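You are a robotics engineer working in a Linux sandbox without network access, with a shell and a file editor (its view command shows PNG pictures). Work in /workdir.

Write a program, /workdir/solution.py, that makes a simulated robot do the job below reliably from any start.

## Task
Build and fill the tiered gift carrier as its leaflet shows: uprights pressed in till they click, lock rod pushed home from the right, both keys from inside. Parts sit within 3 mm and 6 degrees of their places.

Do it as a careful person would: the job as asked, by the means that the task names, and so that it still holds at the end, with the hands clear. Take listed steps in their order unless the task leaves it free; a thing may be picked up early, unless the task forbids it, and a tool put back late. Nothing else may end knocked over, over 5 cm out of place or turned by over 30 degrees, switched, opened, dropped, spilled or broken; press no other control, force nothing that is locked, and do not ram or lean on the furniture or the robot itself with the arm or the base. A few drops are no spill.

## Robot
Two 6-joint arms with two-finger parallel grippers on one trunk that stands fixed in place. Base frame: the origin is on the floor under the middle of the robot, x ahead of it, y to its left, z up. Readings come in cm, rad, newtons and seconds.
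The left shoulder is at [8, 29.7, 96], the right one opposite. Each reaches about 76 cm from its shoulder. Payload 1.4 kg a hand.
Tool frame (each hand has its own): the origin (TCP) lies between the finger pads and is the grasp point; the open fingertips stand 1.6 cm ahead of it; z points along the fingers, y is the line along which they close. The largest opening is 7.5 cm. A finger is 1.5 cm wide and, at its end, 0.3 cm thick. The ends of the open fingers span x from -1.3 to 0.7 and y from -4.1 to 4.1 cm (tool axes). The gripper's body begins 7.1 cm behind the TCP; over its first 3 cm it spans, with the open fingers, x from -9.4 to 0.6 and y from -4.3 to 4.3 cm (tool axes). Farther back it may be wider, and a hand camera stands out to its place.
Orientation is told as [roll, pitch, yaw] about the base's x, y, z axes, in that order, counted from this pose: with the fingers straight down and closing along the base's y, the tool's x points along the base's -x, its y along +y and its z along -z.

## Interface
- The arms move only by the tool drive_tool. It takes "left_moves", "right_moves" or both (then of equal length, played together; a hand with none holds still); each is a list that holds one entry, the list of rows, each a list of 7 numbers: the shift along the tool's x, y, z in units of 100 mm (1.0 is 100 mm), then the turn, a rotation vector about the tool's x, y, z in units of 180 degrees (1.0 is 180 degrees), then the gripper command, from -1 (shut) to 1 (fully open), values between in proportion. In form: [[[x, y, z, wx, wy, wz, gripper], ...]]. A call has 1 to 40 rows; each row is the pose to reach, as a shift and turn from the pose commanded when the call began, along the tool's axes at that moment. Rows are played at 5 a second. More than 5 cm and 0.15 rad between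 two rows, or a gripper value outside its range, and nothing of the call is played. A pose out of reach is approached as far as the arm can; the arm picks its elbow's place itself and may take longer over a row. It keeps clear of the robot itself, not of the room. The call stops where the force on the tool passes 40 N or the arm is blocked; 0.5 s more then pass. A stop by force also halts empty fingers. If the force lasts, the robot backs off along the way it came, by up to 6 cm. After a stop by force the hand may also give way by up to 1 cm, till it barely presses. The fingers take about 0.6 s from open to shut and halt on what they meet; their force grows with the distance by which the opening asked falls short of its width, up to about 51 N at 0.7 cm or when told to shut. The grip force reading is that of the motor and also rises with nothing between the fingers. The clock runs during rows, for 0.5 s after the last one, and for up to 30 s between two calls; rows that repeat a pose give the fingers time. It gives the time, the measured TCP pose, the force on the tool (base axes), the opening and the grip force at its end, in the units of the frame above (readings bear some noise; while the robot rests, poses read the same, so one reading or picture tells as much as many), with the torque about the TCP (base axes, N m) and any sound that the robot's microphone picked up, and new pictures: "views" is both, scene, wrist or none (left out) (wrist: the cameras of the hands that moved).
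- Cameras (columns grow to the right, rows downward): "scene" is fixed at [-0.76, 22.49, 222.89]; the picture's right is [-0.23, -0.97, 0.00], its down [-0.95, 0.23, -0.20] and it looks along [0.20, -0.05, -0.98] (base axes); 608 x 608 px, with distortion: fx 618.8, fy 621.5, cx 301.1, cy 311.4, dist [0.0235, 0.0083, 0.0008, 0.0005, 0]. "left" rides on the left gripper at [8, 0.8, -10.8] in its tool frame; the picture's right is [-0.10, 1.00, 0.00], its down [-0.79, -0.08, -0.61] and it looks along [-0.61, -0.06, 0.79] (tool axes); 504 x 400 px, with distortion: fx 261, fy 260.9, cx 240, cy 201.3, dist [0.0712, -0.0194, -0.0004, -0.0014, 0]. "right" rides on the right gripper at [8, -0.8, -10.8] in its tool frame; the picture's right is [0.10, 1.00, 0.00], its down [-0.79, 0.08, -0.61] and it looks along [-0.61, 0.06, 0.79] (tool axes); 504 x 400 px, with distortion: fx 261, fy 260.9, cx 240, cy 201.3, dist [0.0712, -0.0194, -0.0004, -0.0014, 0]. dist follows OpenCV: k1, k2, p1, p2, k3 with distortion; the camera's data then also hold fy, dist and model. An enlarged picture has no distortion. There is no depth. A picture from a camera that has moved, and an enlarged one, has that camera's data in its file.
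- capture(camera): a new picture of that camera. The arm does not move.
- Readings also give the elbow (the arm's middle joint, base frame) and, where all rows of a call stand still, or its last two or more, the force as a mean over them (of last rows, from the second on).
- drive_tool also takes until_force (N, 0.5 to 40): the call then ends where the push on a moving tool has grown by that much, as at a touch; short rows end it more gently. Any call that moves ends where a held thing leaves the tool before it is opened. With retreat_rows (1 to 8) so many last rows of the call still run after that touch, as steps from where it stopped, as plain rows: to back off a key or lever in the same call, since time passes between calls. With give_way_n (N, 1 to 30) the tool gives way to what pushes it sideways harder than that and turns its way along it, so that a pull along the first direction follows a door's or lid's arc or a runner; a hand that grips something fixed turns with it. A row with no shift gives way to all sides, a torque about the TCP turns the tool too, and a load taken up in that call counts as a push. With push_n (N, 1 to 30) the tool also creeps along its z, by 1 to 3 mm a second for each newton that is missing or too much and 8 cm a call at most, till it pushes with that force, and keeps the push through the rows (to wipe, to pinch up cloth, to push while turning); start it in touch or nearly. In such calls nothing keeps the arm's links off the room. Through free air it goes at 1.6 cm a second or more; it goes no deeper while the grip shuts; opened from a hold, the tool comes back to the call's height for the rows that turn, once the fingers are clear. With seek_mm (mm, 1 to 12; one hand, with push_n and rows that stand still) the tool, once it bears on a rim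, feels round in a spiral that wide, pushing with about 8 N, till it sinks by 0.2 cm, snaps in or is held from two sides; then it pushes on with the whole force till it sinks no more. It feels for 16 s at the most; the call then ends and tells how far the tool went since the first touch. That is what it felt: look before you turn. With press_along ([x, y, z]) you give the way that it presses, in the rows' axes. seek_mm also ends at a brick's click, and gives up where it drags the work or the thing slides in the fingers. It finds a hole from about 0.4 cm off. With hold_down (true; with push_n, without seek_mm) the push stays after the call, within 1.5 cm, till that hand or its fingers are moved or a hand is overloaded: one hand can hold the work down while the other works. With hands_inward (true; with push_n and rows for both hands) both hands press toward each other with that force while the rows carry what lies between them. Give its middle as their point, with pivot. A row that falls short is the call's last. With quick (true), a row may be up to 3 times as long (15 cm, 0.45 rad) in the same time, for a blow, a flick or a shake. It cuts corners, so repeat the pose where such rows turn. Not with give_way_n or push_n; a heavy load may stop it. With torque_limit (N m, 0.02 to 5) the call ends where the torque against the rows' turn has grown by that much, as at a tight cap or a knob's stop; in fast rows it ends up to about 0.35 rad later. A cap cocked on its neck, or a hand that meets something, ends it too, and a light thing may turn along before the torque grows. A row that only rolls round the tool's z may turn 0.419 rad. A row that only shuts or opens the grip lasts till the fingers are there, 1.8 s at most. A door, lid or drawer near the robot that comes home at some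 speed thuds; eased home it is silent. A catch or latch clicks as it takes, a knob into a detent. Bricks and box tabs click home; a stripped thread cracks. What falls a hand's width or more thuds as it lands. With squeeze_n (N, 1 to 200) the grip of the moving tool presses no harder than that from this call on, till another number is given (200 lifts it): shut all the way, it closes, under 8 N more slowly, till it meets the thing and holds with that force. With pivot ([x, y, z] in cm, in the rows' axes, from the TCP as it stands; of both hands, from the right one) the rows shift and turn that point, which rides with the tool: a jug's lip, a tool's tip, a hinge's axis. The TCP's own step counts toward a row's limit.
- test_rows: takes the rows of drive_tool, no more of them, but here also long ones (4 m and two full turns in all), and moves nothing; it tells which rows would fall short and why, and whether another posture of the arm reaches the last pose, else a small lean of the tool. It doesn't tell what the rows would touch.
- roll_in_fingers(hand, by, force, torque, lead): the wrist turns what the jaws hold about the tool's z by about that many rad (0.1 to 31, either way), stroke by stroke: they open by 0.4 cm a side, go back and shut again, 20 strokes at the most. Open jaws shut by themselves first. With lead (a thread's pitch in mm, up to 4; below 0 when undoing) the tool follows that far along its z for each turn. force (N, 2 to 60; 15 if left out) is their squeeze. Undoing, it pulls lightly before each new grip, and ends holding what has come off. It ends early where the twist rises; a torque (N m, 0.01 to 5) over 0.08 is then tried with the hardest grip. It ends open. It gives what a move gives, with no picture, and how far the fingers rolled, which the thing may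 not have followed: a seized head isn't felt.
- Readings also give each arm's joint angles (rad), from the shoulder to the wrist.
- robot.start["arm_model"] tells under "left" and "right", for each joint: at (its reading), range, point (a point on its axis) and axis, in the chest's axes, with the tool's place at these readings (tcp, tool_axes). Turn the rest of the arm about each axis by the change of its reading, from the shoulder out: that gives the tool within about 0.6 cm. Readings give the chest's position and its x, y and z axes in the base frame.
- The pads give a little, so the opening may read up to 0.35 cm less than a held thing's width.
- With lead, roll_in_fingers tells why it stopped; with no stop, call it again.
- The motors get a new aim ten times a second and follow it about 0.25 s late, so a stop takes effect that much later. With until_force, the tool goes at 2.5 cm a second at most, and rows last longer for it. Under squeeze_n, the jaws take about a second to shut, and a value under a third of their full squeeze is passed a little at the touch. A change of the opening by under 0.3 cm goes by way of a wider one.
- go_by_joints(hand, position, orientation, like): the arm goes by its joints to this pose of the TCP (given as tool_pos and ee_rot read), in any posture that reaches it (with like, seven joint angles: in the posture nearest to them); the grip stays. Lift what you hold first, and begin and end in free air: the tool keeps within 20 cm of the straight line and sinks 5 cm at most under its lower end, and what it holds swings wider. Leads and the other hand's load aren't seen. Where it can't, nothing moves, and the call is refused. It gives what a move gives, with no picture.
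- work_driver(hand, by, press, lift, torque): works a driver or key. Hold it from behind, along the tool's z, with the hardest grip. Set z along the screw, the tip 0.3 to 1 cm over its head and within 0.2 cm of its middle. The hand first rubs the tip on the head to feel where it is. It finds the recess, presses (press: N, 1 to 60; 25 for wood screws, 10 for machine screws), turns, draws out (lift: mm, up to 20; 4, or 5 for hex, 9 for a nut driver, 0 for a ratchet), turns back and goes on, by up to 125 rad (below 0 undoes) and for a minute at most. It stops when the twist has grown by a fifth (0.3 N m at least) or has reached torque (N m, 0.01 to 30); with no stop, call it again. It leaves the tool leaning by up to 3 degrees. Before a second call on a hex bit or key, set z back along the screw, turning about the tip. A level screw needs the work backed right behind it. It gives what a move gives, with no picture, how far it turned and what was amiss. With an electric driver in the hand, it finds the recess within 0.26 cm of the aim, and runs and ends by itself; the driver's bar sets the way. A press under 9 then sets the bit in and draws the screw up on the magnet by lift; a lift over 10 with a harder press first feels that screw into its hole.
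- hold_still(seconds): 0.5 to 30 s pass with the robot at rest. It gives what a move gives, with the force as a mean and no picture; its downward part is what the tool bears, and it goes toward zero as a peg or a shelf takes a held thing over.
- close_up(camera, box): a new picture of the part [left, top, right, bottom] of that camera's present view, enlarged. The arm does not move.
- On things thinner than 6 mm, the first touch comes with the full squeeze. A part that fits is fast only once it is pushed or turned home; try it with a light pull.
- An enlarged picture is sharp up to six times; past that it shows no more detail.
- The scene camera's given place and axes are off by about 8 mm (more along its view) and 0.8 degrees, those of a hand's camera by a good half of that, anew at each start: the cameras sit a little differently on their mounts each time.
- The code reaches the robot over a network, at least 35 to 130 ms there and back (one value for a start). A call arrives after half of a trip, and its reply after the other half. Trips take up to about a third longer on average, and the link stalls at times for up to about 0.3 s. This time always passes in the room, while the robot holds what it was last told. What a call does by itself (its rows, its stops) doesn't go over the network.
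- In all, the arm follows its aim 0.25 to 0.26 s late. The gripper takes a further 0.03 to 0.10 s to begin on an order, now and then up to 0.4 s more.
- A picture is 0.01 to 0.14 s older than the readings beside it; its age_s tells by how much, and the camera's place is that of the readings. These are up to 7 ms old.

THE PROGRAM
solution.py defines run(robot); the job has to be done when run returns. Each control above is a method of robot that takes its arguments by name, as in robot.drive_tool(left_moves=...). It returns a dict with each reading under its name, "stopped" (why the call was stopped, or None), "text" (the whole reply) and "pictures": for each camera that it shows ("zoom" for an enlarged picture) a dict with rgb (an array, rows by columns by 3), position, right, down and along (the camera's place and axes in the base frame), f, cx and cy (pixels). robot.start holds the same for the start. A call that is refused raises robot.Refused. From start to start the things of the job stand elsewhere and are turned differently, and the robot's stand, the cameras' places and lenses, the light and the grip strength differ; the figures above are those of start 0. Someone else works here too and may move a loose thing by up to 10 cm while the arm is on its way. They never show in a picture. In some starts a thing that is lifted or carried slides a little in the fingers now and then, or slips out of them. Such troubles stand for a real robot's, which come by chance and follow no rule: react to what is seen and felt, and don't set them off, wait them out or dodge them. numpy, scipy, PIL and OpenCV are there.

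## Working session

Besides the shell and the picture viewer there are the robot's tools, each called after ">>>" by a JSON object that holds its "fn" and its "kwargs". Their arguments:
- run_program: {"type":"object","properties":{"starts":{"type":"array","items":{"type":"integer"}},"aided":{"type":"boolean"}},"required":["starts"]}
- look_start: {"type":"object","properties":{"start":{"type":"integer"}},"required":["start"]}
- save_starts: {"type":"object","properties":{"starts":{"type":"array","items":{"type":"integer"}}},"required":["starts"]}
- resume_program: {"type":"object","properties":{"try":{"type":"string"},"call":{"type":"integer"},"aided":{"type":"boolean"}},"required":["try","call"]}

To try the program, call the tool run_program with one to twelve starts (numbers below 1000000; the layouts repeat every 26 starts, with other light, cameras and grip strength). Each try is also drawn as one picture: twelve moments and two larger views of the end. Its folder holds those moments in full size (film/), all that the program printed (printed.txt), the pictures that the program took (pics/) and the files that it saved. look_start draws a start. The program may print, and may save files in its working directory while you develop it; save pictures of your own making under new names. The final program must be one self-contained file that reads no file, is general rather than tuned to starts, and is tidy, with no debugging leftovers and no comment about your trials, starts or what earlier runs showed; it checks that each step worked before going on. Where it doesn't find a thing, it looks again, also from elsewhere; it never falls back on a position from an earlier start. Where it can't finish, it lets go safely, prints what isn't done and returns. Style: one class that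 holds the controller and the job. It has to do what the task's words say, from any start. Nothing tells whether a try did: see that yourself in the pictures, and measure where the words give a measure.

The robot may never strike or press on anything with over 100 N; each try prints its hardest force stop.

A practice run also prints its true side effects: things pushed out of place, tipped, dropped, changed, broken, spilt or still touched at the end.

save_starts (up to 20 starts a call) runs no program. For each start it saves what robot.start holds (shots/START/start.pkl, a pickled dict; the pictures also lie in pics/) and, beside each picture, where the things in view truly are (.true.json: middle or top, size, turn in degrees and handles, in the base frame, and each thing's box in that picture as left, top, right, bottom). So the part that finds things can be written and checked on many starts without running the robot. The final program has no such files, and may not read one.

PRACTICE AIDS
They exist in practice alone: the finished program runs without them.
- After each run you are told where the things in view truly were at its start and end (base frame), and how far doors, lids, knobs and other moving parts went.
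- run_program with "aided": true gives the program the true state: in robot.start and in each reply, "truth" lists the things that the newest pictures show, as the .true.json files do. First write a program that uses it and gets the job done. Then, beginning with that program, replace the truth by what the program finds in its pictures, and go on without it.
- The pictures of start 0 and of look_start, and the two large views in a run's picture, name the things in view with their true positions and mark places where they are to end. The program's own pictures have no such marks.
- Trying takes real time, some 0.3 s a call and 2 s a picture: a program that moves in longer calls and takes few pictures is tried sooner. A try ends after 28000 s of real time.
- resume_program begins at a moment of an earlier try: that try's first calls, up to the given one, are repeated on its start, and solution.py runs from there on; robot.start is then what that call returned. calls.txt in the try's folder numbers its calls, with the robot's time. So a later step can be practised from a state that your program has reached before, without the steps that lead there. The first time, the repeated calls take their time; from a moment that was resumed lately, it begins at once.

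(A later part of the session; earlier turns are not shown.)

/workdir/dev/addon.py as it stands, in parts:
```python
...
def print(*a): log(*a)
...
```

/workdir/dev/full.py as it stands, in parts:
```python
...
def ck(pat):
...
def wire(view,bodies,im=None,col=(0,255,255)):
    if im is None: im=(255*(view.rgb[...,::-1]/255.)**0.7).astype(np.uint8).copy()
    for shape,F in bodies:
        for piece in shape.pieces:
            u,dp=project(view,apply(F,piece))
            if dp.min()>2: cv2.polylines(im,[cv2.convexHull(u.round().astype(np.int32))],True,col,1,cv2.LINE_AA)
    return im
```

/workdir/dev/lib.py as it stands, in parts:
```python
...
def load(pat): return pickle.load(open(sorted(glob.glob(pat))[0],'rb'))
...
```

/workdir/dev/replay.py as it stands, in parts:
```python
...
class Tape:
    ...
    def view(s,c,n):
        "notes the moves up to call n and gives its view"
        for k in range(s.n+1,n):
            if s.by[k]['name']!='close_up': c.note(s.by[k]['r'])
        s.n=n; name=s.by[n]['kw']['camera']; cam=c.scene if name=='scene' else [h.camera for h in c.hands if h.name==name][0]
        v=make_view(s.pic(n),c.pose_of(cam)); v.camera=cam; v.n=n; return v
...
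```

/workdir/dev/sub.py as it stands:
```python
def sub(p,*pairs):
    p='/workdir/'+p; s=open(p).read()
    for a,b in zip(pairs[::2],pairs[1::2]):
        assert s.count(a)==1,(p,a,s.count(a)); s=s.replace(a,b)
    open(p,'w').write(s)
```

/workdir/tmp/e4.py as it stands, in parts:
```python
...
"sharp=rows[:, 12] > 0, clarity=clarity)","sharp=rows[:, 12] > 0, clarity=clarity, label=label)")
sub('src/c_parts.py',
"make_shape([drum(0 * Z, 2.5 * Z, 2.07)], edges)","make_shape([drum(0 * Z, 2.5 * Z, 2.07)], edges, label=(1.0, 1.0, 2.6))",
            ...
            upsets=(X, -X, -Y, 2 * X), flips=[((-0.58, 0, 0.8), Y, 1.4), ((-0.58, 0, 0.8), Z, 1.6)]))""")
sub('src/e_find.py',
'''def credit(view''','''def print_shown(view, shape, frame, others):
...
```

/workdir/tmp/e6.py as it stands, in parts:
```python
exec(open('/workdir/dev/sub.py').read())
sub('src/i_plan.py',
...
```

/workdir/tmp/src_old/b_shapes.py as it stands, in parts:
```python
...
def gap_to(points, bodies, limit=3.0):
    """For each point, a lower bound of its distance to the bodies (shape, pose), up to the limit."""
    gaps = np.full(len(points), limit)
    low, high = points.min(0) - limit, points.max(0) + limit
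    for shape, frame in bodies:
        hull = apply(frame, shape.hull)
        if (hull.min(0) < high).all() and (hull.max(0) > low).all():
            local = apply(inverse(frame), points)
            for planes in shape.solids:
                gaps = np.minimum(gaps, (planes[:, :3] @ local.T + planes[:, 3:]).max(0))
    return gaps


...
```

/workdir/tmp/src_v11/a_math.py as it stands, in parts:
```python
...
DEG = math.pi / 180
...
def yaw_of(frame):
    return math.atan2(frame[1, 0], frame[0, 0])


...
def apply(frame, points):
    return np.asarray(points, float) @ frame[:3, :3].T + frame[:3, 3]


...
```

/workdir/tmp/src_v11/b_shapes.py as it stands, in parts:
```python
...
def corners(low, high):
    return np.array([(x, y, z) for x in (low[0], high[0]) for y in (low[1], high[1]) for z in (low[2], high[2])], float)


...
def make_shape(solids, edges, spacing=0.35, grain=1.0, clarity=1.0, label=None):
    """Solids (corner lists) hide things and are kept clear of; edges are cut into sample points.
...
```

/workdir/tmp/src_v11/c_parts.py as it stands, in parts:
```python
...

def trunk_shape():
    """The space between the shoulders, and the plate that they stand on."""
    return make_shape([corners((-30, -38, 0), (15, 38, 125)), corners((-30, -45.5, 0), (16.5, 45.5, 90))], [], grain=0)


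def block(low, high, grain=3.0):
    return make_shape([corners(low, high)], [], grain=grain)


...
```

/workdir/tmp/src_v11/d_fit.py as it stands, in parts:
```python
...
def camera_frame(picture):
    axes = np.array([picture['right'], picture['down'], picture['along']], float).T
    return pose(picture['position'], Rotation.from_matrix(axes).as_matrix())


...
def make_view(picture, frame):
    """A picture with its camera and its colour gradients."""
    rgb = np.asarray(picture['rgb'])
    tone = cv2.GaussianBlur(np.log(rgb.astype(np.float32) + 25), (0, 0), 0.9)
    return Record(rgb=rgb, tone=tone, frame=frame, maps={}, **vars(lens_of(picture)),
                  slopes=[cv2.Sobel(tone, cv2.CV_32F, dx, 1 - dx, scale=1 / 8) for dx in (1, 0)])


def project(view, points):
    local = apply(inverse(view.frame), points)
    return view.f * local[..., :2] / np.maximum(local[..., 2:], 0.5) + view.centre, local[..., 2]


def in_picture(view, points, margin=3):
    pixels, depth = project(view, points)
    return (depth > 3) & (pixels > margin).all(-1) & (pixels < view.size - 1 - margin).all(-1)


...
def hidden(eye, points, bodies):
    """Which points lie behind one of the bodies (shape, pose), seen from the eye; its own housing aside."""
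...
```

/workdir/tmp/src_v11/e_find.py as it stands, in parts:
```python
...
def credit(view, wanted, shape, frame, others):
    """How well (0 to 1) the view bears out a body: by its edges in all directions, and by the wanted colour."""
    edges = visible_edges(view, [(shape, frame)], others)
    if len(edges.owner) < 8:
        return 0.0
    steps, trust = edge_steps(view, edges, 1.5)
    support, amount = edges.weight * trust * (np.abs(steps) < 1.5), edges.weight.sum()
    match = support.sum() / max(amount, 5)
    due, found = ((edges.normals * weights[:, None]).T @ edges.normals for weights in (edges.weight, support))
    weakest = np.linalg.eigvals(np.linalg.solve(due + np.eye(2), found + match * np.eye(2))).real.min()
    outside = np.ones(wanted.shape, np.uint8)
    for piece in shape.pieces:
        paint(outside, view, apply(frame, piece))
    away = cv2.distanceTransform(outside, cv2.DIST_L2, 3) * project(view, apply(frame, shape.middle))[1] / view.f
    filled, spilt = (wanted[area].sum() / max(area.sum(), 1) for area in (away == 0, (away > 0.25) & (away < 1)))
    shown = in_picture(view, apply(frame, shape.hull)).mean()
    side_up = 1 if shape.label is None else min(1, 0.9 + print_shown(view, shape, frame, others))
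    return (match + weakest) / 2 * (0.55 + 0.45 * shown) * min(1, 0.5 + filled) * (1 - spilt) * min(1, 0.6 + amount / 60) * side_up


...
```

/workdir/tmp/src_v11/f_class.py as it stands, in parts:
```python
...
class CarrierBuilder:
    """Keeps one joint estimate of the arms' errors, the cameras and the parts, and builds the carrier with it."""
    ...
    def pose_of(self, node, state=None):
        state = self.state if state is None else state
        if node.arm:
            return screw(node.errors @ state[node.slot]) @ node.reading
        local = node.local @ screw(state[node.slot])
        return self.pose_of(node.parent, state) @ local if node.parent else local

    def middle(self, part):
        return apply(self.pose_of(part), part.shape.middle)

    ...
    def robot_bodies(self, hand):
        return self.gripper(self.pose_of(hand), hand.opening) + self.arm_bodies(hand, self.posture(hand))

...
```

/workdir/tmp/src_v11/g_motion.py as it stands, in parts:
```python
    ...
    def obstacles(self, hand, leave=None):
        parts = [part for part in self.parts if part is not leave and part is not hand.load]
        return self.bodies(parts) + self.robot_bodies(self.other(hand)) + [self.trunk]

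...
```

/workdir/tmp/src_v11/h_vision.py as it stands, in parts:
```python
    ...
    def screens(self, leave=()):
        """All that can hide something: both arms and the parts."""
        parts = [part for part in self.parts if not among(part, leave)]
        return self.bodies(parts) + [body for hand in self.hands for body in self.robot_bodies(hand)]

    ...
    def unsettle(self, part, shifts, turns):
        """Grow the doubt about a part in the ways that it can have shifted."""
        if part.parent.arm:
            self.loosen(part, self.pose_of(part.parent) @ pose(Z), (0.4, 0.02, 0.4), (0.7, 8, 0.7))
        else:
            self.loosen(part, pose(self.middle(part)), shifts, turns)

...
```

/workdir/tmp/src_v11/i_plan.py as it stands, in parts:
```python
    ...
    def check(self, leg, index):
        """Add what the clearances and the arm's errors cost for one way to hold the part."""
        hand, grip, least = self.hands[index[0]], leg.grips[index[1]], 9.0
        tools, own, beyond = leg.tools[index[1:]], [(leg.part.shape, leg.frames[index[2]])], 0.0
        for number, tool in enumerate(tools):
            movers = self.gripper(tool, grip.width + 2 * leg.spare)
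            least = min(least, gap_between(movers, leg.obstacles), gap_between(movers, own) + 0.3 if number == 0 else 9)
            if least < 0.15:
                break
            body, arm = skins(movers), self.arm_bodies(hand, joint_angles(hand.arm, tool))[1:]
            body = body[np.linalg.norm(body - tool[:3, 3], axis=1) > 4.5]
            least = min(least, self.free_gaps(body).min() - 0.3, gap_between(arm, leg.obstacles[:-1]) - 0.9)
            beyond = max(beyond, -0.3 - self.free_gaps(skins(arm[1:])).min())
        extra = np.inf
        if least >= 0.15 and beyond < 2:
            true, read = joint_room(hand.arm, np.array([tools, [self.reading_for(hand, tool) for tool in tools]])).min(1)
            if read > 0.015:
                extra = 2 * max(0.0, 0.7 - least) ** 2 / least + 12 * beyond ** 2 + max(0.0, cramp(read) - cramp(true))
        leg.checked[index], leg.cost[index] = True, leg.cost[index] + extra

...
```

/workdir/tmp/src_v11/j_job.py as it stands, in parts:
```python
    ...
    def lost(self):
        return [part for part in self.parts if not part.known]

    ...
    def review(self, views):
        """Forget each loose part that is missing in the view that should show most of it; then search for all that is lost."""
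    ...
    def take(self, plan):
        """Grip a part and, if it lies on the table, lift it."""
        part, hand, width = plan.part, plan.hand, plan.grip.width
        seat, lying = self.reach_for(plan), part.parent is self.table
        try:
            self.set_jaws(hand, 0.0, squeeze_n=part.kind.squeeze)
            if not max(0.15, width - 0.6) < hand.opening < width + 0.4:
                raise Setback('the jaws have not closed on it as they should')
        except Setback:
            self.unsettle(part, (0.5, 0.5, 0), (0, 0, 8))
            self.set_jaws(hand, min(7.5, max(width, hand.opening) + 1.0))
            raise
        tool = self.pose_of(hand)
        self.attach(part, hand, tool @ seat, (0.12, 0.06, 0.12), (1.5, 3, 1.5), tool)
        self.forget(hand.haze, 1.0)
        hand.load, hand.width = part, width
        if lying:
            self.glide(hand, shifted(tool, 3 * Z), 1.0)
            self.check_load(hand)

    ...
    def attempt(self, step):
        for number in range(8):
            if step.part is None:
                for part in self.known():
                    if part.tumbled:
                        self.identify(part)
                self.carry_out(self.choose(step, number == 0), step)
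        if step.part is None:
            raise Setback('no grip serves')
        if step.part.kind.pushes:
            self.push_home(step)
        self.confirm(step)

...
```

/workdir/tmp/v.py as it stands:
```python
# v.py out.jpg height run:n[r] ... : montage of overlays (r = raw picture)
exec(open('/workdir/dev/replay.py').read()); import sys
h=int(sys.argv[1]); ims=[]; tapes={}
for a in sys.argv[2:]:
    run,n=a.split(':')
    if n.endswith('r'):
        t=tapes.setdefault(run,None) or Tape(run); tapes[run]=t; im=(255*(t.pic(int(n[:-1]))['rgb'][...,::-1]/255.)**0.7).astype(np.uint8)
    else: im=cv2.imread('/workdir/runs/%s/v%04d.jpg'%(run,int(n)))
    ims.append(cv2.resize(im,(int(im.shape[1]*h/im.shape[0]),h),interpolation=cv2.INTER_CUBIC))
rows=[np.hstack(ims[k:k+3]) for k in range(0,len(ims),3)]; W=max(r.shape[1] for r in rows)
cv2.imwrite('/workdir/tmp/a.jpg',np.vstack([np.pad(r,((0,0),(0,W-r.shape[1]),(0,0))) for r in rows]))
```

View /workdir/tmp/a.jpg

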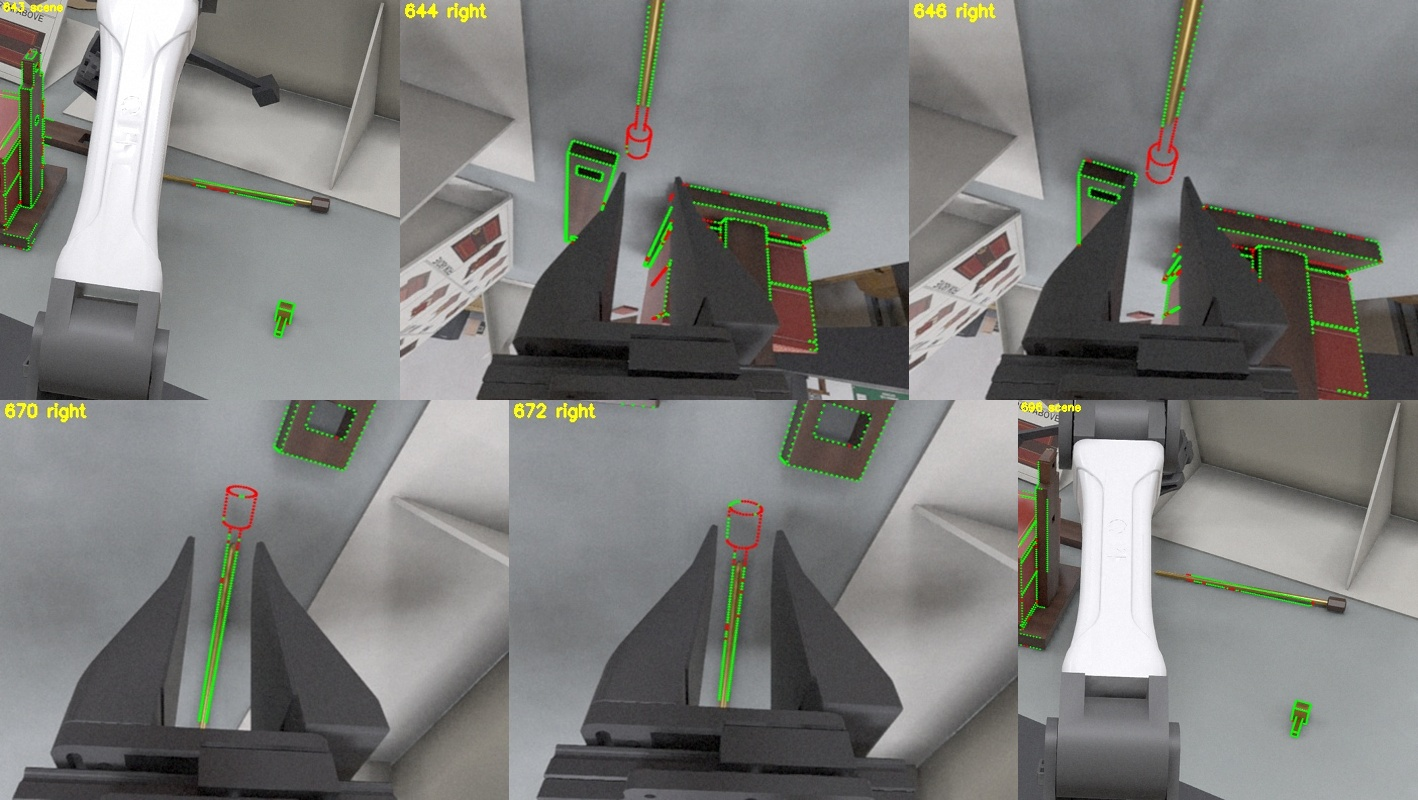

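```bash
cd /workdir && cat > tmp/cr.py <<'E'
exec(open('/workdir/dev/replay.py').read())
for f in sorted(glob.glob('runs/039_start31/ck_*'))[:13]:
    c=ck(f); p=[p for p in c.parts if p.name=='rod'][0]; print(f[-14:],c.middle(p),'%.0f %.2f'%(yaw_of(c.pose_of(p))/DEG,p.credit))
E
OMP_NUM_THREADS=1 python3 tmp/cr.py; grep -E "see \w+ f[0-9]+ [0-9.]+s rod:[^ ]+$" runs/039_start31/log.txt | head -8 | cut -c1-90; cat tmp/q.py; python3 tmp/q.py 039_start31 690 706 | cut -c1-200
```

```text
093_survey.pkl [ 55.646 -23.929  74.181] 100 0.97
ck_0135_s1.pkl [ 55.687 -23.99   74.215] 100 0.97
ck_0173_s2.pkl [ 55.684 -23.988  74.318] 100 0.97
ck_0224_s3.pkl [ 55.689 -23.99   74.304] 100 0.97
ck_0279_s4.pkl [ 55.679 -23.968  74.317] 100 0.97
ck_0318_s5.pkl [ 55.694 -23.937  74.314] 100 0.97
ck_0351_s6.pkl [ 55.696 -23.924  74.306] 100 0.97
ck_0385_s7.pkl [ 55.706 -23.892  74.308] 100 0.97
ck_0437_s8.pkl [ 55.671 -23.903  74.314] 100 0.72
ck_0472_s9.pkl [ 55.618 -23.974  74.292] 100 0.72
k_0542_s10.pkl [ 55.595 -23.991  74.304] 100 0.72
k_0586_s11.pkl [ 54.711 -20.407  74.302] 102 0.81
k_0634_s12.pkl [ 54.729 -20.406  74.293] 102 0.81
  11   25.5   92     see scene f1203 0.3s rod:1.00/36(0.5)
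 547 1134.7 1436         see right f266 0.1s rod:1.00/42(2.8)
 696 1414.1 1735         see right f266 0.1s rod:1.00/64(1.6)
 716 1461.8 1770         see right f266 0.2s rod:1.00/131(4.1)
 717 1461.8 1771         see right f266 0.1s rod:1.00/131(0.1)
 719 1464.1 1772         see right f269 0.2s rod:1.00/118(0.2)
 727 1471.2 1777       see right f267 0.3s rod:1.00/76(1.4)
 736 1487.4 1799       see scene f1154 0.1s rod:1.00/60(0.8)
exec(open('/workdir/dev/full.py').read())
import sys
run,a,b=sys.argv[1],int(sys.argv[2]),int(sys.argv[3])
c=ck('/workdir/runs/%s/ck_*survey*'%run)
for e in raw(run):
    if e['name']=='aim' and a<=e['n']<=b:
        h=[h for h in c.hands if h.name==e['hand']][0]
        print(e['n'],e['hand'][0],np.round(e['q'],2),'aim',np.round(joint_angles(h.arm,e['aim']),2),'room %.3f %.3f'%(joint_room(h.arm,e['reading']),joint_room(h.arm,e['aim'])))
    if e['name']=='drive_tool' and a<=e['n']<=b and 'reach' in e['r']['text']: print(e['r']['text'].split('\n')[0][:400])
print(h.arm.__dict__.keys()); print(getattr(h.arm,'limits',None))
694 r [0.47 1.15 0.71 1.32 1.86 1.95] aim [0.47 1.16 0.71 1.32 1.86 1.95] room 0.113 0.112
697 r [0.49 1.19 0.49 1.44 1.86 1.97] aim [0.49 1.21 0.45 1.53 1.86 1.97] room 0.045 0.001
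698 r [0.49 1.21 0.45 1.44 1.85 1.97] aim [0.49 1.2  0.48 1.47 1.86 1.97] room 0.022 0.039
699 r [0.51 1.11 0.49 1.46 1.85 1.99] aim [0.51 1.15 0.42 1.58 1.86 1.99] room 0.044 -0.045
time: 1430.7
701 r [0.21 0.52 0.54 1.51 1.78 1.47] aim [0.21 0.52 0.55 1.51 1.79 1.47] room 0.028 0.028
704 r [-1.55  0.09  1.6   1.42  1.6   0.12] aim [-1.54  0.08  1.64  1.38  1.57  0.13] room 0.120 0.156
705 r [-1.56  0.09  1.56  1.44  1.62  0.1 ] aim [-1.55  0.09  1.6   1.41  1.6   0.12] room 0.092 0.123
dict_keys(['at', 'axes', 'points', 'tool', 'wrist', 'range', 'wrist_in_tool'])
None
```

```bash
cd /workdir && python3 tmp/v.py 608 039_start31:9 039_start31:9r 039_start31:11; awk '$1<=93' runs/039_start31/log.txt | grep -E "rod:|>scan|>search|>close" | sed -E 's/ (base|upright|round|slotted|tin|finger|lid|key|bar):[^ ]+//g; s/ +/ /g' | cut -c1-80 | tr '\n' ';'
```

```text
 11 25.5 92 see scene f1203 0.3s rod:1.00/36(0.5); 11 25.5 100 >scan ; 14 54.6 113 see right f266 1.4s rod:1.00/56(34.8); 14 54.6 127 >scan ; 16 65.9 134 see right f266 1.0s rod:1.00/90(8.3); 16 65.9 145 >scan ; 22 91.8 167 >scan ; 24 99.4 173 see left f266 1.4s rod:0.91/31(7.8); 29 118.1 199 see left f266 1.4s rod:1.00/22(3.9); 31 125.4 211 see left f266 1.1s rod:0.86/22(1.7); 39 157.9 240 see right f307 0.2s rod:0.80/121(1.0); 39 157.9 243 >search_table; 39 157.9 243 >scan ; 46 184.8 261 see left f266 2.5s rod:0.87/23(1.4); 46 184.8 269 >scan ; 53 214.8 288 see right f266 3.1s rod:1.00/68(4.9); 53 214.8 294 >scan ; 60 243.6 311 see left f266 1.3s rod:1.00/29(2.4); 60 243.6 321 >scan ; 67 271.0 340 see right f266 1.6s rod:1.00/43(2.1); 67 271.0 347 >scan ; 74 300.2 365 see left f266 0.8s rod:1.00/60(1.0); 74 300.2 370 >scan ; 81 327.8 387 see right f266 1.0s rod:0.86/93(2.3); 81 327.8 389 >scan ; 87 350.2 408 >scan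 ; 92 370.0 423 see right f266 1.8s rod:1.00/39(4.2);
```

View /workdir/tmp/a.jpg

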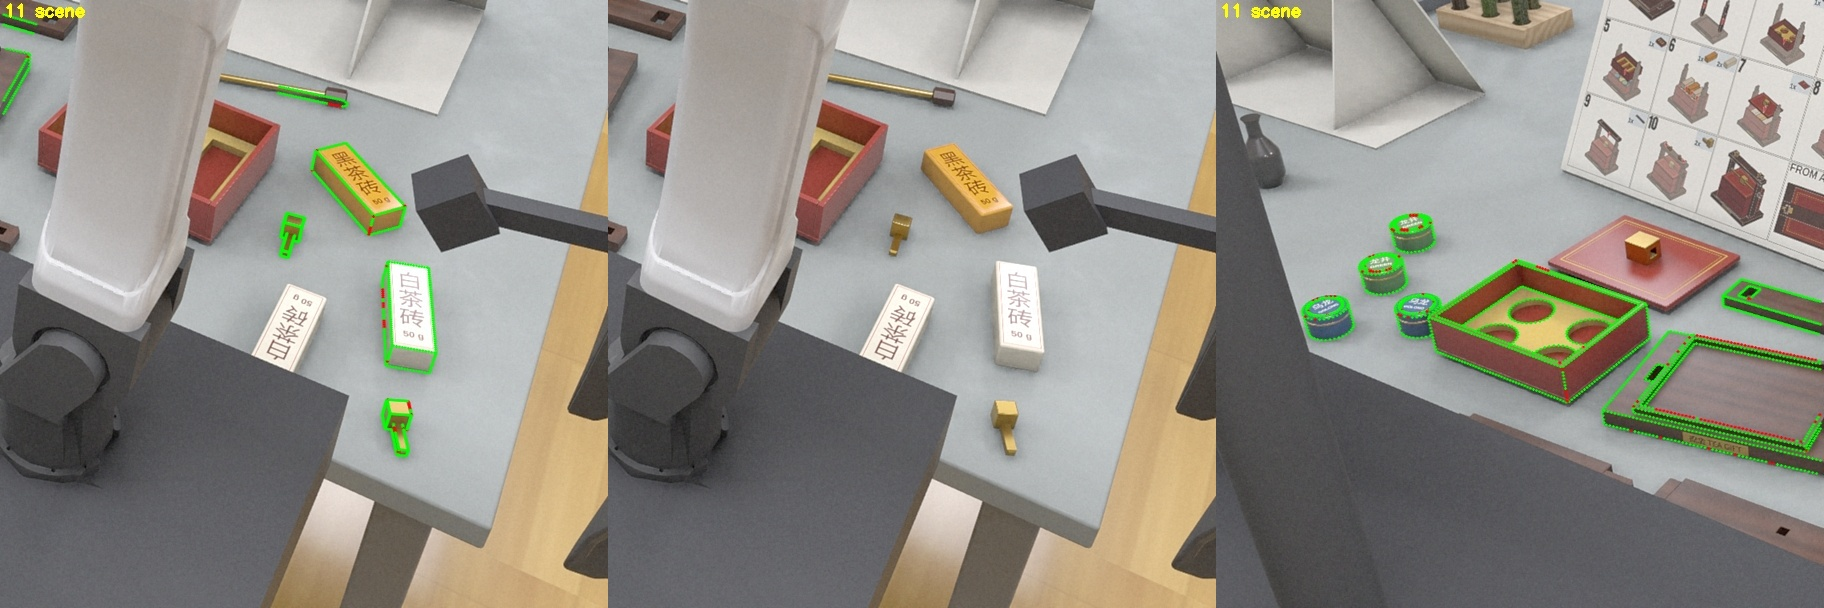

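```bash
cd /workdir && for r in 31 68; do echo == $r; grep -n -B7 "SETBACK something has been moved" runs/039_start$r/log.txt | grep -E "see|RETH" | cut -c1-300 | sed -E 's/ +/ /g'; done | head -14; grep -B12 "SETBACK it does not sit" runs/039_start23/log.txt | grep -E "see|misfit|RETH" | sed -E 's/ +/ /g' | cut -c1-250;  awk '$1>=39 && $1<=93' runs/039_start31/log.txt | grep -E "see \w+ f[0-9]+ [0-9.]+s \w+:[^ ]+$" | sed -E 's/ +/ /g'
```

```text
== 31
360- 230 615.8 724 see left f266 0.5s tin:0.02/113(0.5) tin:0.96/117(0.6) tin:0.97/57(0.7) tin:0.96/117(0.5)
361- 230 615.8 725 see scene f1809 0.6s base:0.85/35(0.0) upright:0.90/39(0.0) round:0.99/11(0.3) tin:0.15/113(0.1) tin:0.98/116(0.1) tin:0.98/116(0.1) tin:0.93/109(0.1) lid:0.95/217(0.0)
362- 230 615.8 729 see left f266 0.2s tin:0.94/115(0.3)
940- 547 1134.7 1430 see right f266 1.4s base:0.88/108(2.7) upright:0.77/104(2.3) upright:0.87/40(3.0) round:0.78/53(2.7) slotted:0.91/35(2.7) finger:0.98/94(1.7) rod:0.97/46(1.6) key:0.98/65(1.6)
941- 547 1134.7 1431 see scene f1337 0.3s finger:0.92/111(0.2) rod:1.00/28(0.0) bar:0.40/1(0.0) key:0.98/44(0.0) key:0.93/70(0.0)
942- 547 1134.7 1436 see right f266 0.1s rod:1.00/42(2.8)
1205- 696 1414.1 1730 see right f266 1.1s base:0.85/30(0.6) round:0.92/19(0.6) slotted:0.93/29(0.7) lid:0.62/38(0.7) rod:0.86/78(3.0) bar:0.97/115(0.8) key:0.74/34(0.7) key:0.75/3(0.8)
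1206- 696 1414.1 1730 see scene f1509 0.1s base:0.78/36(0.0) upright:0.92/89(0.0) round:0.90/34(0.0) slotted:0.86/33(0.0) lid:0.96/59(0.0) rod:1.00/99(0.1) key:0.95/50(0.0)
1207- 696 1414.1 1735 see right f266 0.1s rod:1.00/64(1.6)
== 68
526- 295 585.9 757 see left f266 0.5s tin:0.16/112(1.3) tin:0.58/30(1.3) lid:0.99/99(1.6)
527- 295 585.9 758 see left f266 0.5s tin:0.23/110(3.4) tin:0.93/36(3.7) lid:0.89/111(6.6)
528- 295 585.9 758 see scene f1522 0.2s lid:0.99/333(0.0)
 406 743.0 988 see right f492 0.8s base:0.95/51(1.0) upright:0.97/63(0.9) round:0.95/28(1.0) slotted:0.94/380(0.9) finger:0.88/129(1.0) lid:0.94/186(1.8) bar:0.95/46(1.6)
 406 743.0 989 see right f492 0.1s finger:0.96/130(3.6)
 407 743.0 990 see scene f2982 0.4s base:0.78/227(0.1) upright:0.33/15(0.1) upright:0.87/205(0.1) round:0.96/114(0.1) slotted:0.92/445(0.1) finger:0.76/67(0.1) rod:0.72/2(0.0) key:0.86/50(0.0)
 407 743.0 991 see scene f2982 0.0s finger:0.75/67(0.0)
 407 743.0 991 misfit [0.14 -0.02 0.40]rise 0.92 yaw 0.9
 46 184.8 265 see left f266 0.1s upright:0.97/107(0.3)
 46 184.8 265 see left f266 0.1s upright:0.95/65(0.1)
 92 370.0 424 see right f266 0.1s finger:0.99/59(0.2)
```

```bash
cd /workdir && python3 - <<'E'
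exec(open('dev/sub.py').read())
sub('src/e_find.py','''    shown = in_picture(view, apply(frame, shape.hull)).mean()
''','''    hull = apply(frame, shape.hull)
    shown = (in_picture(view, hull) & ~hidden(view.frame[:3, 3], hull, others)).mean()
''')
E
grep -n "tumbled" src/*.py dev/addon.py | cut -c1-170; grep -n "self.trunk" src/*.py | cut -c1-150; n=$(grep -n "left key: it does not go in" runs/039_start71/log.txt | cut -d: -f1); head -n $n runs/039_start71/log.txt | tac | sed '/>insert/q' | tac | grep -E "off \[|<advance|RETH|>line_up|wiggle" | cut -c1-170 | sed -E 's/ +/ /g'
```

```text
src/f_class.py:104:                             known=False, credit=0.0, failed=[], tumbled=False)
src/h_vision.py:151:            part.known, part.credit, part.tumbled = part.match > 0.5, worth, self.surveyed and len(part.kind.rests) > 1
src/j_job.py:62:        """Find out which way up a part lies that may have tumbled, from above and from close by together."""
src/j_job.py:72:        part.known, part.tumbled = worth > FAINT or part.match > 0.6, False
src/j_job.py:488:        part.tumbled = upset and rest_of(part.kind, plan.goal) is part.kind.rest
src/j_job.py:507:                    if part.tumbled:
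dev/addon.py:124:    for p in c.parts: p.__dict__.setdefault('tumbled',False)
src/f_class.py:59:        self.trunk = trunk_shape(), np.eye(4)
src/g_motion.py:75:        return self.bodies(parts) + self.robot_bodies(self.other(hand)) + [self.trunk]
src/i_plan.py:17:                      obstacles=self.bodies(other for other in self.parts if other is not part) + [self.trunk])
src/i_plan.py:158:        later.obstacles = carrier + [self.trunk]
 727 1221.4 1632 >line_up right left key [-5.50 0.00 19.38] 
 730 1223.8 1637 RETHOUGHT arm
 731 1223.8 1639 off [0.08 0.12 0.11][-0.11 0.69 0.57] held [0.34 0.06 2.36][-0.81 -131.09 -0.06]
 731 1223.8 1639 >line_up right left key [-5.60 0.00 18.08] 
 735 1227.7 1643 off [-0.03 0.05 -0.12][0.12 0.10 0.03] held [0.35 0.06 2.36][-0.75 -130.95 -0.03]
 756 1265.6 1682 <advance False
 757 1266.8 1683 >line_up right left key [-5.60 0.00 18.08] 
 759 1266.8 1687 off [0.07 0.05 -0.22][0.06 -1.36 -0.08] held [0.45 0.06 2.40][-0.77 -132.07 -0.10]
 780 1304.9 1725 <advance False
 781 1306.2 1726 >line_up right left key [-5.60 0.00 18.08] 
 784 1307.9 1731 RETHOUGHT arm
 789 1312.0 1737 off [0.09 -0.02 -0.01][-0.38 -0.10 0.19] held [0.34 0.06 2.37][-1.27 -136.64 -0.06]
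 820 1377.6 1801 <advance False
 821 1378.8 1802 >line_up right left key [-5.60 0.00 18.08] 
 822 1378.8 1806 RETHOUGHT arm
 823 1378.8 1808 off [0.04 -0.01 0.01][-0.07 -1.31 0.33] held [0.28 0.06 2.45][-1.17 -137.66 -0.14]
 848 1433.2 1860 <advance False
 849 1435.2 1861 <advance True
```

```bash
cd /workdir && python3 tmp/v.py 400 039_start71:734 039_start71:735 039_start71:758 039_start71:759 039_start71:822 039_start71:823; awk '$1>=735 && $1<=760' runs/039_start71/log.txt | grep -E "mv|see" | sed -E 's/ +/ /g; s/op [0-9.]+\/[0-9.]+//; s/ (base|round|slotted|tin|finger|bar):[^ ]+//g' | cut -c1-190
```

```text
 735 1227.7 1643 see right f404 0.3s lid:0.82/34(0.2) key:0.96/36(0.1)
 736 1229.3 1644 mv r 1 cmd [0.00 0.00 -0.35] got [0.02 0.05 -0.06] lead [0.20 -0.14 0.51] F [ 1.1 -0.4 0.3]  
 737 1230.2 1645 mv r 1 cmd [-0.02 -0.04 -0.35] got [0.02 0.08 -0.03] lead [0.16 -0.26 0.19] F [0.4 1.2 0.4]  
 738 1231.1 1646 mv r 1 cmd [-0.04 -0.12 -0.35] got [-0.12 -0.09 -0.05] lead [0.24 -0.29 -0.11] F [-3.5 -1.5 -0.9]  
 739 1231.9 1647 mv r 1 cmd [0.08 -0.03 -0.35] got [0.10 -0.05 0.07] lead [0.22 -0.27 -0.53] F [1.9 1.1 1.7]  
 740 1232.8 1648 mv r 1 cmd [-0.02 0.01 -0.35] got [-0.01 0.11 -0.05] lead [0.21 -0.37 -0.82] F [1.4 0.9 2.1]  
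 741 1233.7 1649 mv r 1 cmd [0.00 0.00 0.30] got [0.00 -0.01 -0.05] lead [0.21 -0.36 -0.47] F [-3.2 -3.1 0.9]  
 742 1234.5 1650 mv r 1 cmd [-0.01 0.35 0.01] got [0.16 0.25 0.06] lead [0.04 -0.26 -0.52] F [-0.1 -0.1 0.2]  nose[1.32 0.15 0.05][-0.14 0.03 0.11]
 743 1235.3 1651 mv r 1 cmd [-0.23 0.56 -0.04] got [-0.12 0.26 -0.02] lead [-0.07 0.04 -0.54] F [-0.5 -1.8 0.2]  nose[1.05 0.07 0.02][-0.23 -0.09 0.03]
 744 1236.4 1652 mv r 2 cmd [-0.17 0.84 -0.01] got [-0.07 0.08 0.15] lead [-0.17 0.80 -0.70] F [ 2.7 -1.6 3.7]  nose[0.98 0.05 0.11][-0.55 -0.88 -0.84]
 745 1237.3 1653 mv r 1 cmd [-0.01 -0.05 -0.16] got [0.05 -0.03 -0.13] lead [-0.23 0.78 -0.73] F [ 0.8 -2.8 4.3]  nose[1.00 0.07 0.03][-0.12 -0.08 -0.23]
 746 1242.0 1658 mv r 20 cmd [0.00 0.00 0.00] got [0.03 0.02 -0.01] lead [-0.26 0.76 -0.72] F [ 0. -2.7 3.3]  nose[0.98 0.11 0.02][0.11 -0.09 -0.31]
 747 1242.8 1659 mv r 1 cmd [-0.10 -0.02 -0.03] got [0.01 -0.01 0.03] lead [-0.37 0.75 -0.78] F [ 1.2 -2.1 5.4]  nose[0.99 0.12 0.06][0.31 0.08 -0.17]
 748 1247.4 1664 mv r 20 cmd [0.00 0.00 0.00] got [0.03 0.03 -0.04] lead [-0.40 0.72 -0.74] F [-0.4 -3.3 2.9]  nose[0.96 0.13 0.04][0.31 0.31 0.11]
 749 1248.3 1664 mv r 1 cmd [-0.14 0.01 -0.02] got [0.00 0.00 0.02] lead [-0.54 0.73 -0.78] F [ 0. -3.7 3. ]  nose[0.95 0.13 0.07][0.43 0.43 0.21]
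 750 1252.9 1669 mv r 20 cmd [0.00 0.00 0.00] got [0.01 0.01 -0.01] lead [-0.55 0.72 -0.77] F [ 0.1 -3.6 3.2]  nose[0.95 0.15 0.03][0.07 0.03 -0.05]
 751 1253.8 1670 mv r 1 cmd [-0.15 -0.01 -0.03] got [-0.01 0.00 0.07] lead [-0.68 0.71 -0.87] F [ 4.5 -1.5 4.2]  nose[0.95 0.15 0.11][0.35 0.26 -0.05]
 752 1258.4 1675 mv r 20 cmd [0.00 0.00 0.00] got [0.00 0.00 -0.05] lead [-0.68 0.71 -0.82] F [ 1. -3.7 3.7]  nose[0.95 0.16 0.04][0.50 -0.03 -0.22]
 753 1259.2 1675 mv r 1 cmd [-0.14 -0.02 -0.04] got [-0.02 0.01 -0.04] lead [-0.81 0.68 -0.82] F [-0.7 -4.2 1.2]  nose[0.94 0.13 0.00][0.42 -0.09 -0.14]
 754 1264.0 1680 mv r 20 cmd [0.00 0.00 0.00] got [0.00 0.01 0.08] lead [-0.81 0.67 -0.90] F [ 3.6 -1.4 4. ]  nose[0.93 0.13 0.09][0.30 0.03 -0.07]
 755 1264.8 1681 mv r 1 cmd [-0.13 0.01 -0.08] got [0.00 -0.01 -0.06] lead [-0.93 0.69 -0.92] F [ 1.5 -3.1 3.4]  nose[0.94 0.13 0.04][0.58 0.20 -0.08]
 756 1265.6 1682 mv r 1 cmd [0.09 -0.70 0.00] got [0.02 -0.05 -0.02] lead [-0.87 0.04 -0.90] F [ 1.2 -0.4 3.1]  nose[0.98 0.14 0.05][1.13 0.72 0.18]
 757 1266.8 1683 mv r 3 cmd [0.98 -0.79 1.84] got [-0.09 -0.56 0.17] lead [0.21 -0.19 0.77] F [ 0. 0.3 -1.2]  
 758 1266.8 1685 see scene f2860 1.1s upright:0.70/68(0.2) lid:0.84/188(0.1) key:0.90/52(0.4)
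 759 1266.8 1687 see right f402 0.5s lid:0.98/32(0.8) key:0.86/37(1.2)
 760 1269.0 1688 mv r 1 cmd [0.00 0.00 -0.35] got [0.02 -0.02 -0.07] lead [0.19 -0.17 0.49] F [1.7 1.2 0.5]  
```

View /workdir/tmp/a.jpg

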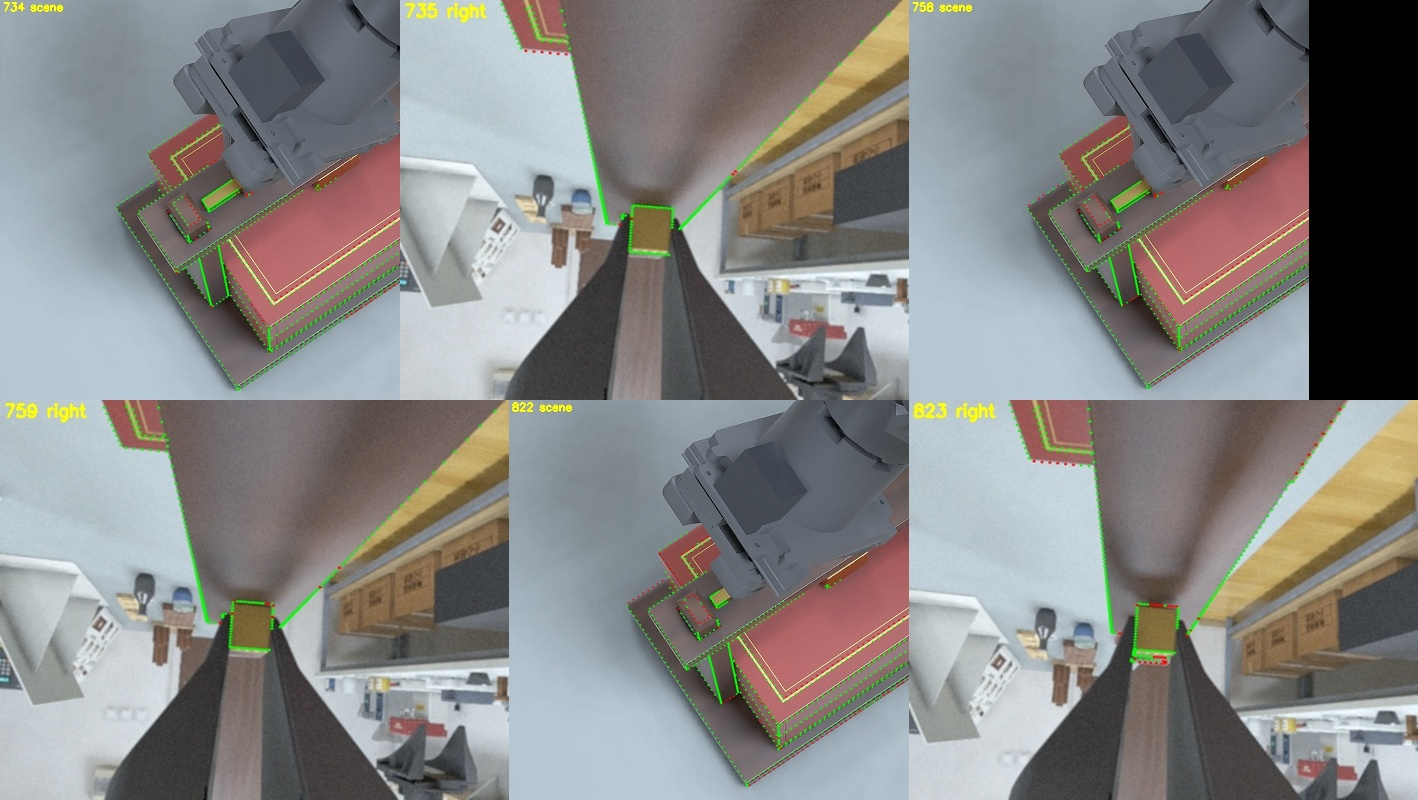

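```bash
cd /workdir && sed -i 's/\.tumbled/.unsure/g; s/tumbled=False/unsure=False/; s/'"'"'tumbled'"'"'/'"'"'unsure'"'"'/' src/*.py dev/addon.py dev/conf_drop.py && python3 - <<'E'
exec(open('dev/sub.py').read())
sub('src/j_job.py','"""Find out which way up a part lies that may have tumbled, from above and from close by together."""','"""Find out which way up and which way round a part lies, from above and from close by together."""',
'''            self.unsettle(part, (0.5, 0.5, 0), (0, 0, 8))
''','''            self.unsettle(part, (0.5, 0.5, 0), (0, 0, 8))
            part.unsure = lying
''',
'''        for number in range(8):
            try:
                if number or self.lost():''','''        for number in range(12):
            try:
                if number or self.lost():''')
sub('src/c_parts.py','''def trunk_shape():
    """The space between the shoulders, and the plate that they stand on."""
    return make_shape([corners((-30, -38, 0), (15, 38, 125)), corners((-30, -45.5, 0), (16.5, 45.5, 90))], [], grain=0)


''','')
sub('src/f_class.py','''        self.trunk = trunk_shape(), np.eye(4)
''','''        self.plinth = block((-30, -45.5, 0), (16.5, 45.5, 90), 0), np.eye(4)
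        self.trunk = [self.plinth, (block((-30, -38, 0), (15, 38, 125), 0), np.eye(4))]
''')
sub('src/g_motion.py','+ [self.trunk]','+ self.trunk')
sub('src/i_plan.py','is not part) + [self.trunk])','is not part) + self.trunk)','carrier + [self.trunk]','carrier + self.trunk','leg.obstacles[:-1]','leg.obstacles[:-len(self.trunk)]')
sub('src/h_vision.py','''        """All that can hide something: both arms and the parts."""''','''        """All that can hide something: the parts, both arms and the plinth that they stand on."""''',
'for body in self.robot_bodies(hand)]','for body in self.robot_bodies(hand)] + [self.plinth]')
E
grep -n "gap_between(.*obstacles" src/*.py | cut -c1-160; python3 - <<'E'
exec(open('/workdir/dev/replay.py').read())
t=Tape('039_start31'); c=CarrierBuilder(Record(start=t.start))
V=[t.view(c,n) for n in (9,10,11)]
c.review(V)
print(' '.join('%s%.2f'%(p.name[:3],p.credit*p.known) for p in c.parts))
ims=[wire(v,[c.plinth]+[b for h in c.hands for b in c.robot_bodies(h)]) for v in V]
for im,v in zip(ims,V):
    pts=np.array([(16.5,y,90) for y in np.arange(-45.5,45.6,1)]+[(x,s*45.5,90) for x in np.arange(0,16.5,1) for s in(-1,1)])
    for u in project(v,pts)[0]: cv2.circle(im,tuple(int(a) for a in u),2,(0,0,255),-1)
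cv2.imwrite('tmp/a.jpg',cv2.resize(np.hstack(ims),None,fx=0.75,fy=0.75))
E
```

```text
src/i_plan.py:25:            least = min(least, gap_between(movers, leg.obstacles), gap_between(movers, own) + 0.3 if number == 0 else 9)
src/i_plan.py:30:            least = min(least, self.free_gaps(body).min() - 0.3, gap_between(arm, leg.obstacles[:-len(self.trunk)]) - 0.9)
src/j_job.py:118:            if gap_between(self.gripper(self.pose_of(part) @ hold, hand.opening), self.obstacles(hand, part)) < 0:
src/j_job.py:173:            gaps = [gap_between(self.gripper(other, hand.opening), obstacles) for other in tools]
bas0.67 upr0.00 upr0.00 rou0.89 tin0.82 tin0.74 tin0.00 tin0.78 slo0.00 fin0.82 fin0.65 fin0.92 lid0.00 rod0.00 bar0.80 key0.96 key0.81
```

View /workdir/tmp/a.jpg

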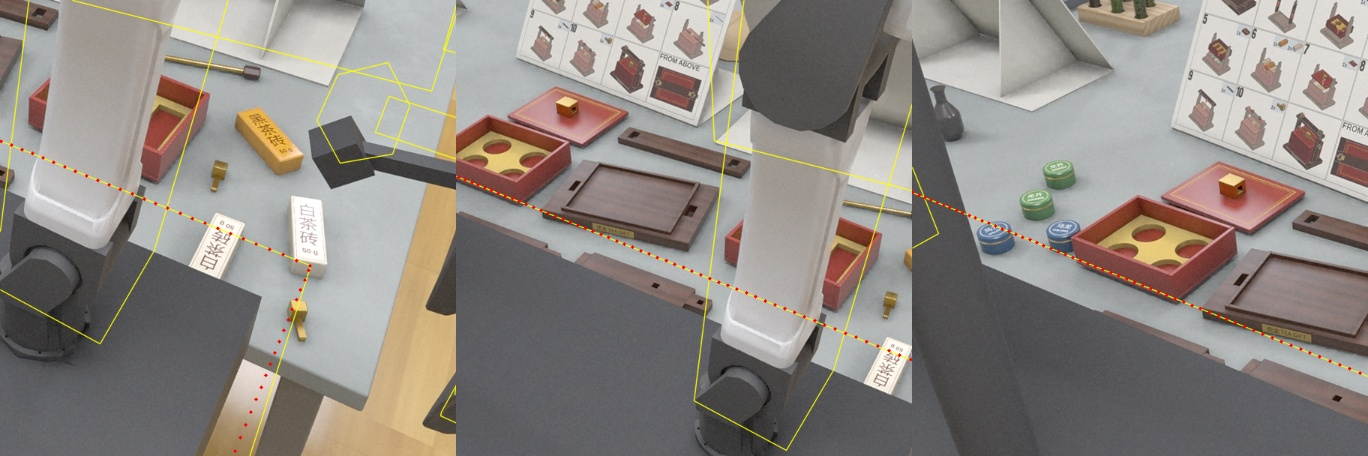

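```bash
cd /workdir && python3 - <<'E'
exec(open('/workdir/dev/replay.py').read())
t=Tape('039_start31'); c=CarrierBuilder(Record(start=t.start))
V=[t.view(c,n) for n in (9,10,11)]
def ray(v,u,zs):
    d=v.frame[:3,:3]@np.r_[(np.array(u)-v.centre)/v.f,1]; o=v.frame[:3,3]
    return [np.round(o+d*(z-o[2])/d[2],1) for z in zs]
print(V[0].frame[:3,3]); print(ray(V[0],(349,397),(82,84,86,88,90))); print(ray(V[2],(100,352),(82,84,86,88,90)))
print(np.round(c.hands[1].arm.points[:2],1))
ims=[]
for k in (0,1,3,5,8,11):
    st=pickle.load(open('shots/%d/start.pkl'%k,'rb')); p=st['pictures']['scene']; v=make_view(p,camera_frame(p)); im=v.rgb[...,::-1].copy(); im=cv2.resize(im,None,fx=2,fy=2)
    for z,x,Y_,col in((90,16.5,45.5,(0,0,255)),(86,15,44,(0,255,0))):
        pts=np.array([(x,y,z) for y in np.arange(-Y_,Y_+.1,1)]+[(a,s*Y_,z) for a in np.arange(0,x,1) for s in(-1,1)])
        U=project(v,pts)[0]*2+0.5
        for u in U: cv2.circle(im,tuple(int(a) for a in u),1,col,-1)
    lo=np.clip(U.min(0)-60,0,1216).astype(int); hi=np.clip(U.max(0)+60,0,1216).astype(int); cr=im[lo[1]:hi[1],lo[0]:hi[0]]; s=min(520/cr.shape[1],400/cr.shape[0]); cr=cv2.resize(cr,None,fx=s,fy=s,interpolation=cv2.INTER_AREA)
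    ims.append(np.pad(cr,((0,401-cr.shape[0]),(0,521-cr.shape[1]),(0,0))))
cv2.imwrite('tmp/a.jpg',np.vstack([np.hstack(ims[:3]),np.hstack(ims[3:])]))
E
```

```text
[-32.56 -48.02 141.44]
[array([ 19.3, -42.4,  82. ]), array([ 17.6, -42.6,  84. ]), array([ 15.8, -42.8,  86. ]), array([ 14.1, -43. ,  88. ]), array([ 12.3, -43.2,  90. ])]
[array([19. , 34.9, 82. ]), array([17.3, 32.1, 84. ]), array([15.5, 29.3, 86. ]), array([13.8, 26.5, 88. ]), array([12.1, 23.7, 90. ])]
[[  6.  -30.   91.9]
 [  8.  -30.   96. ]]
```

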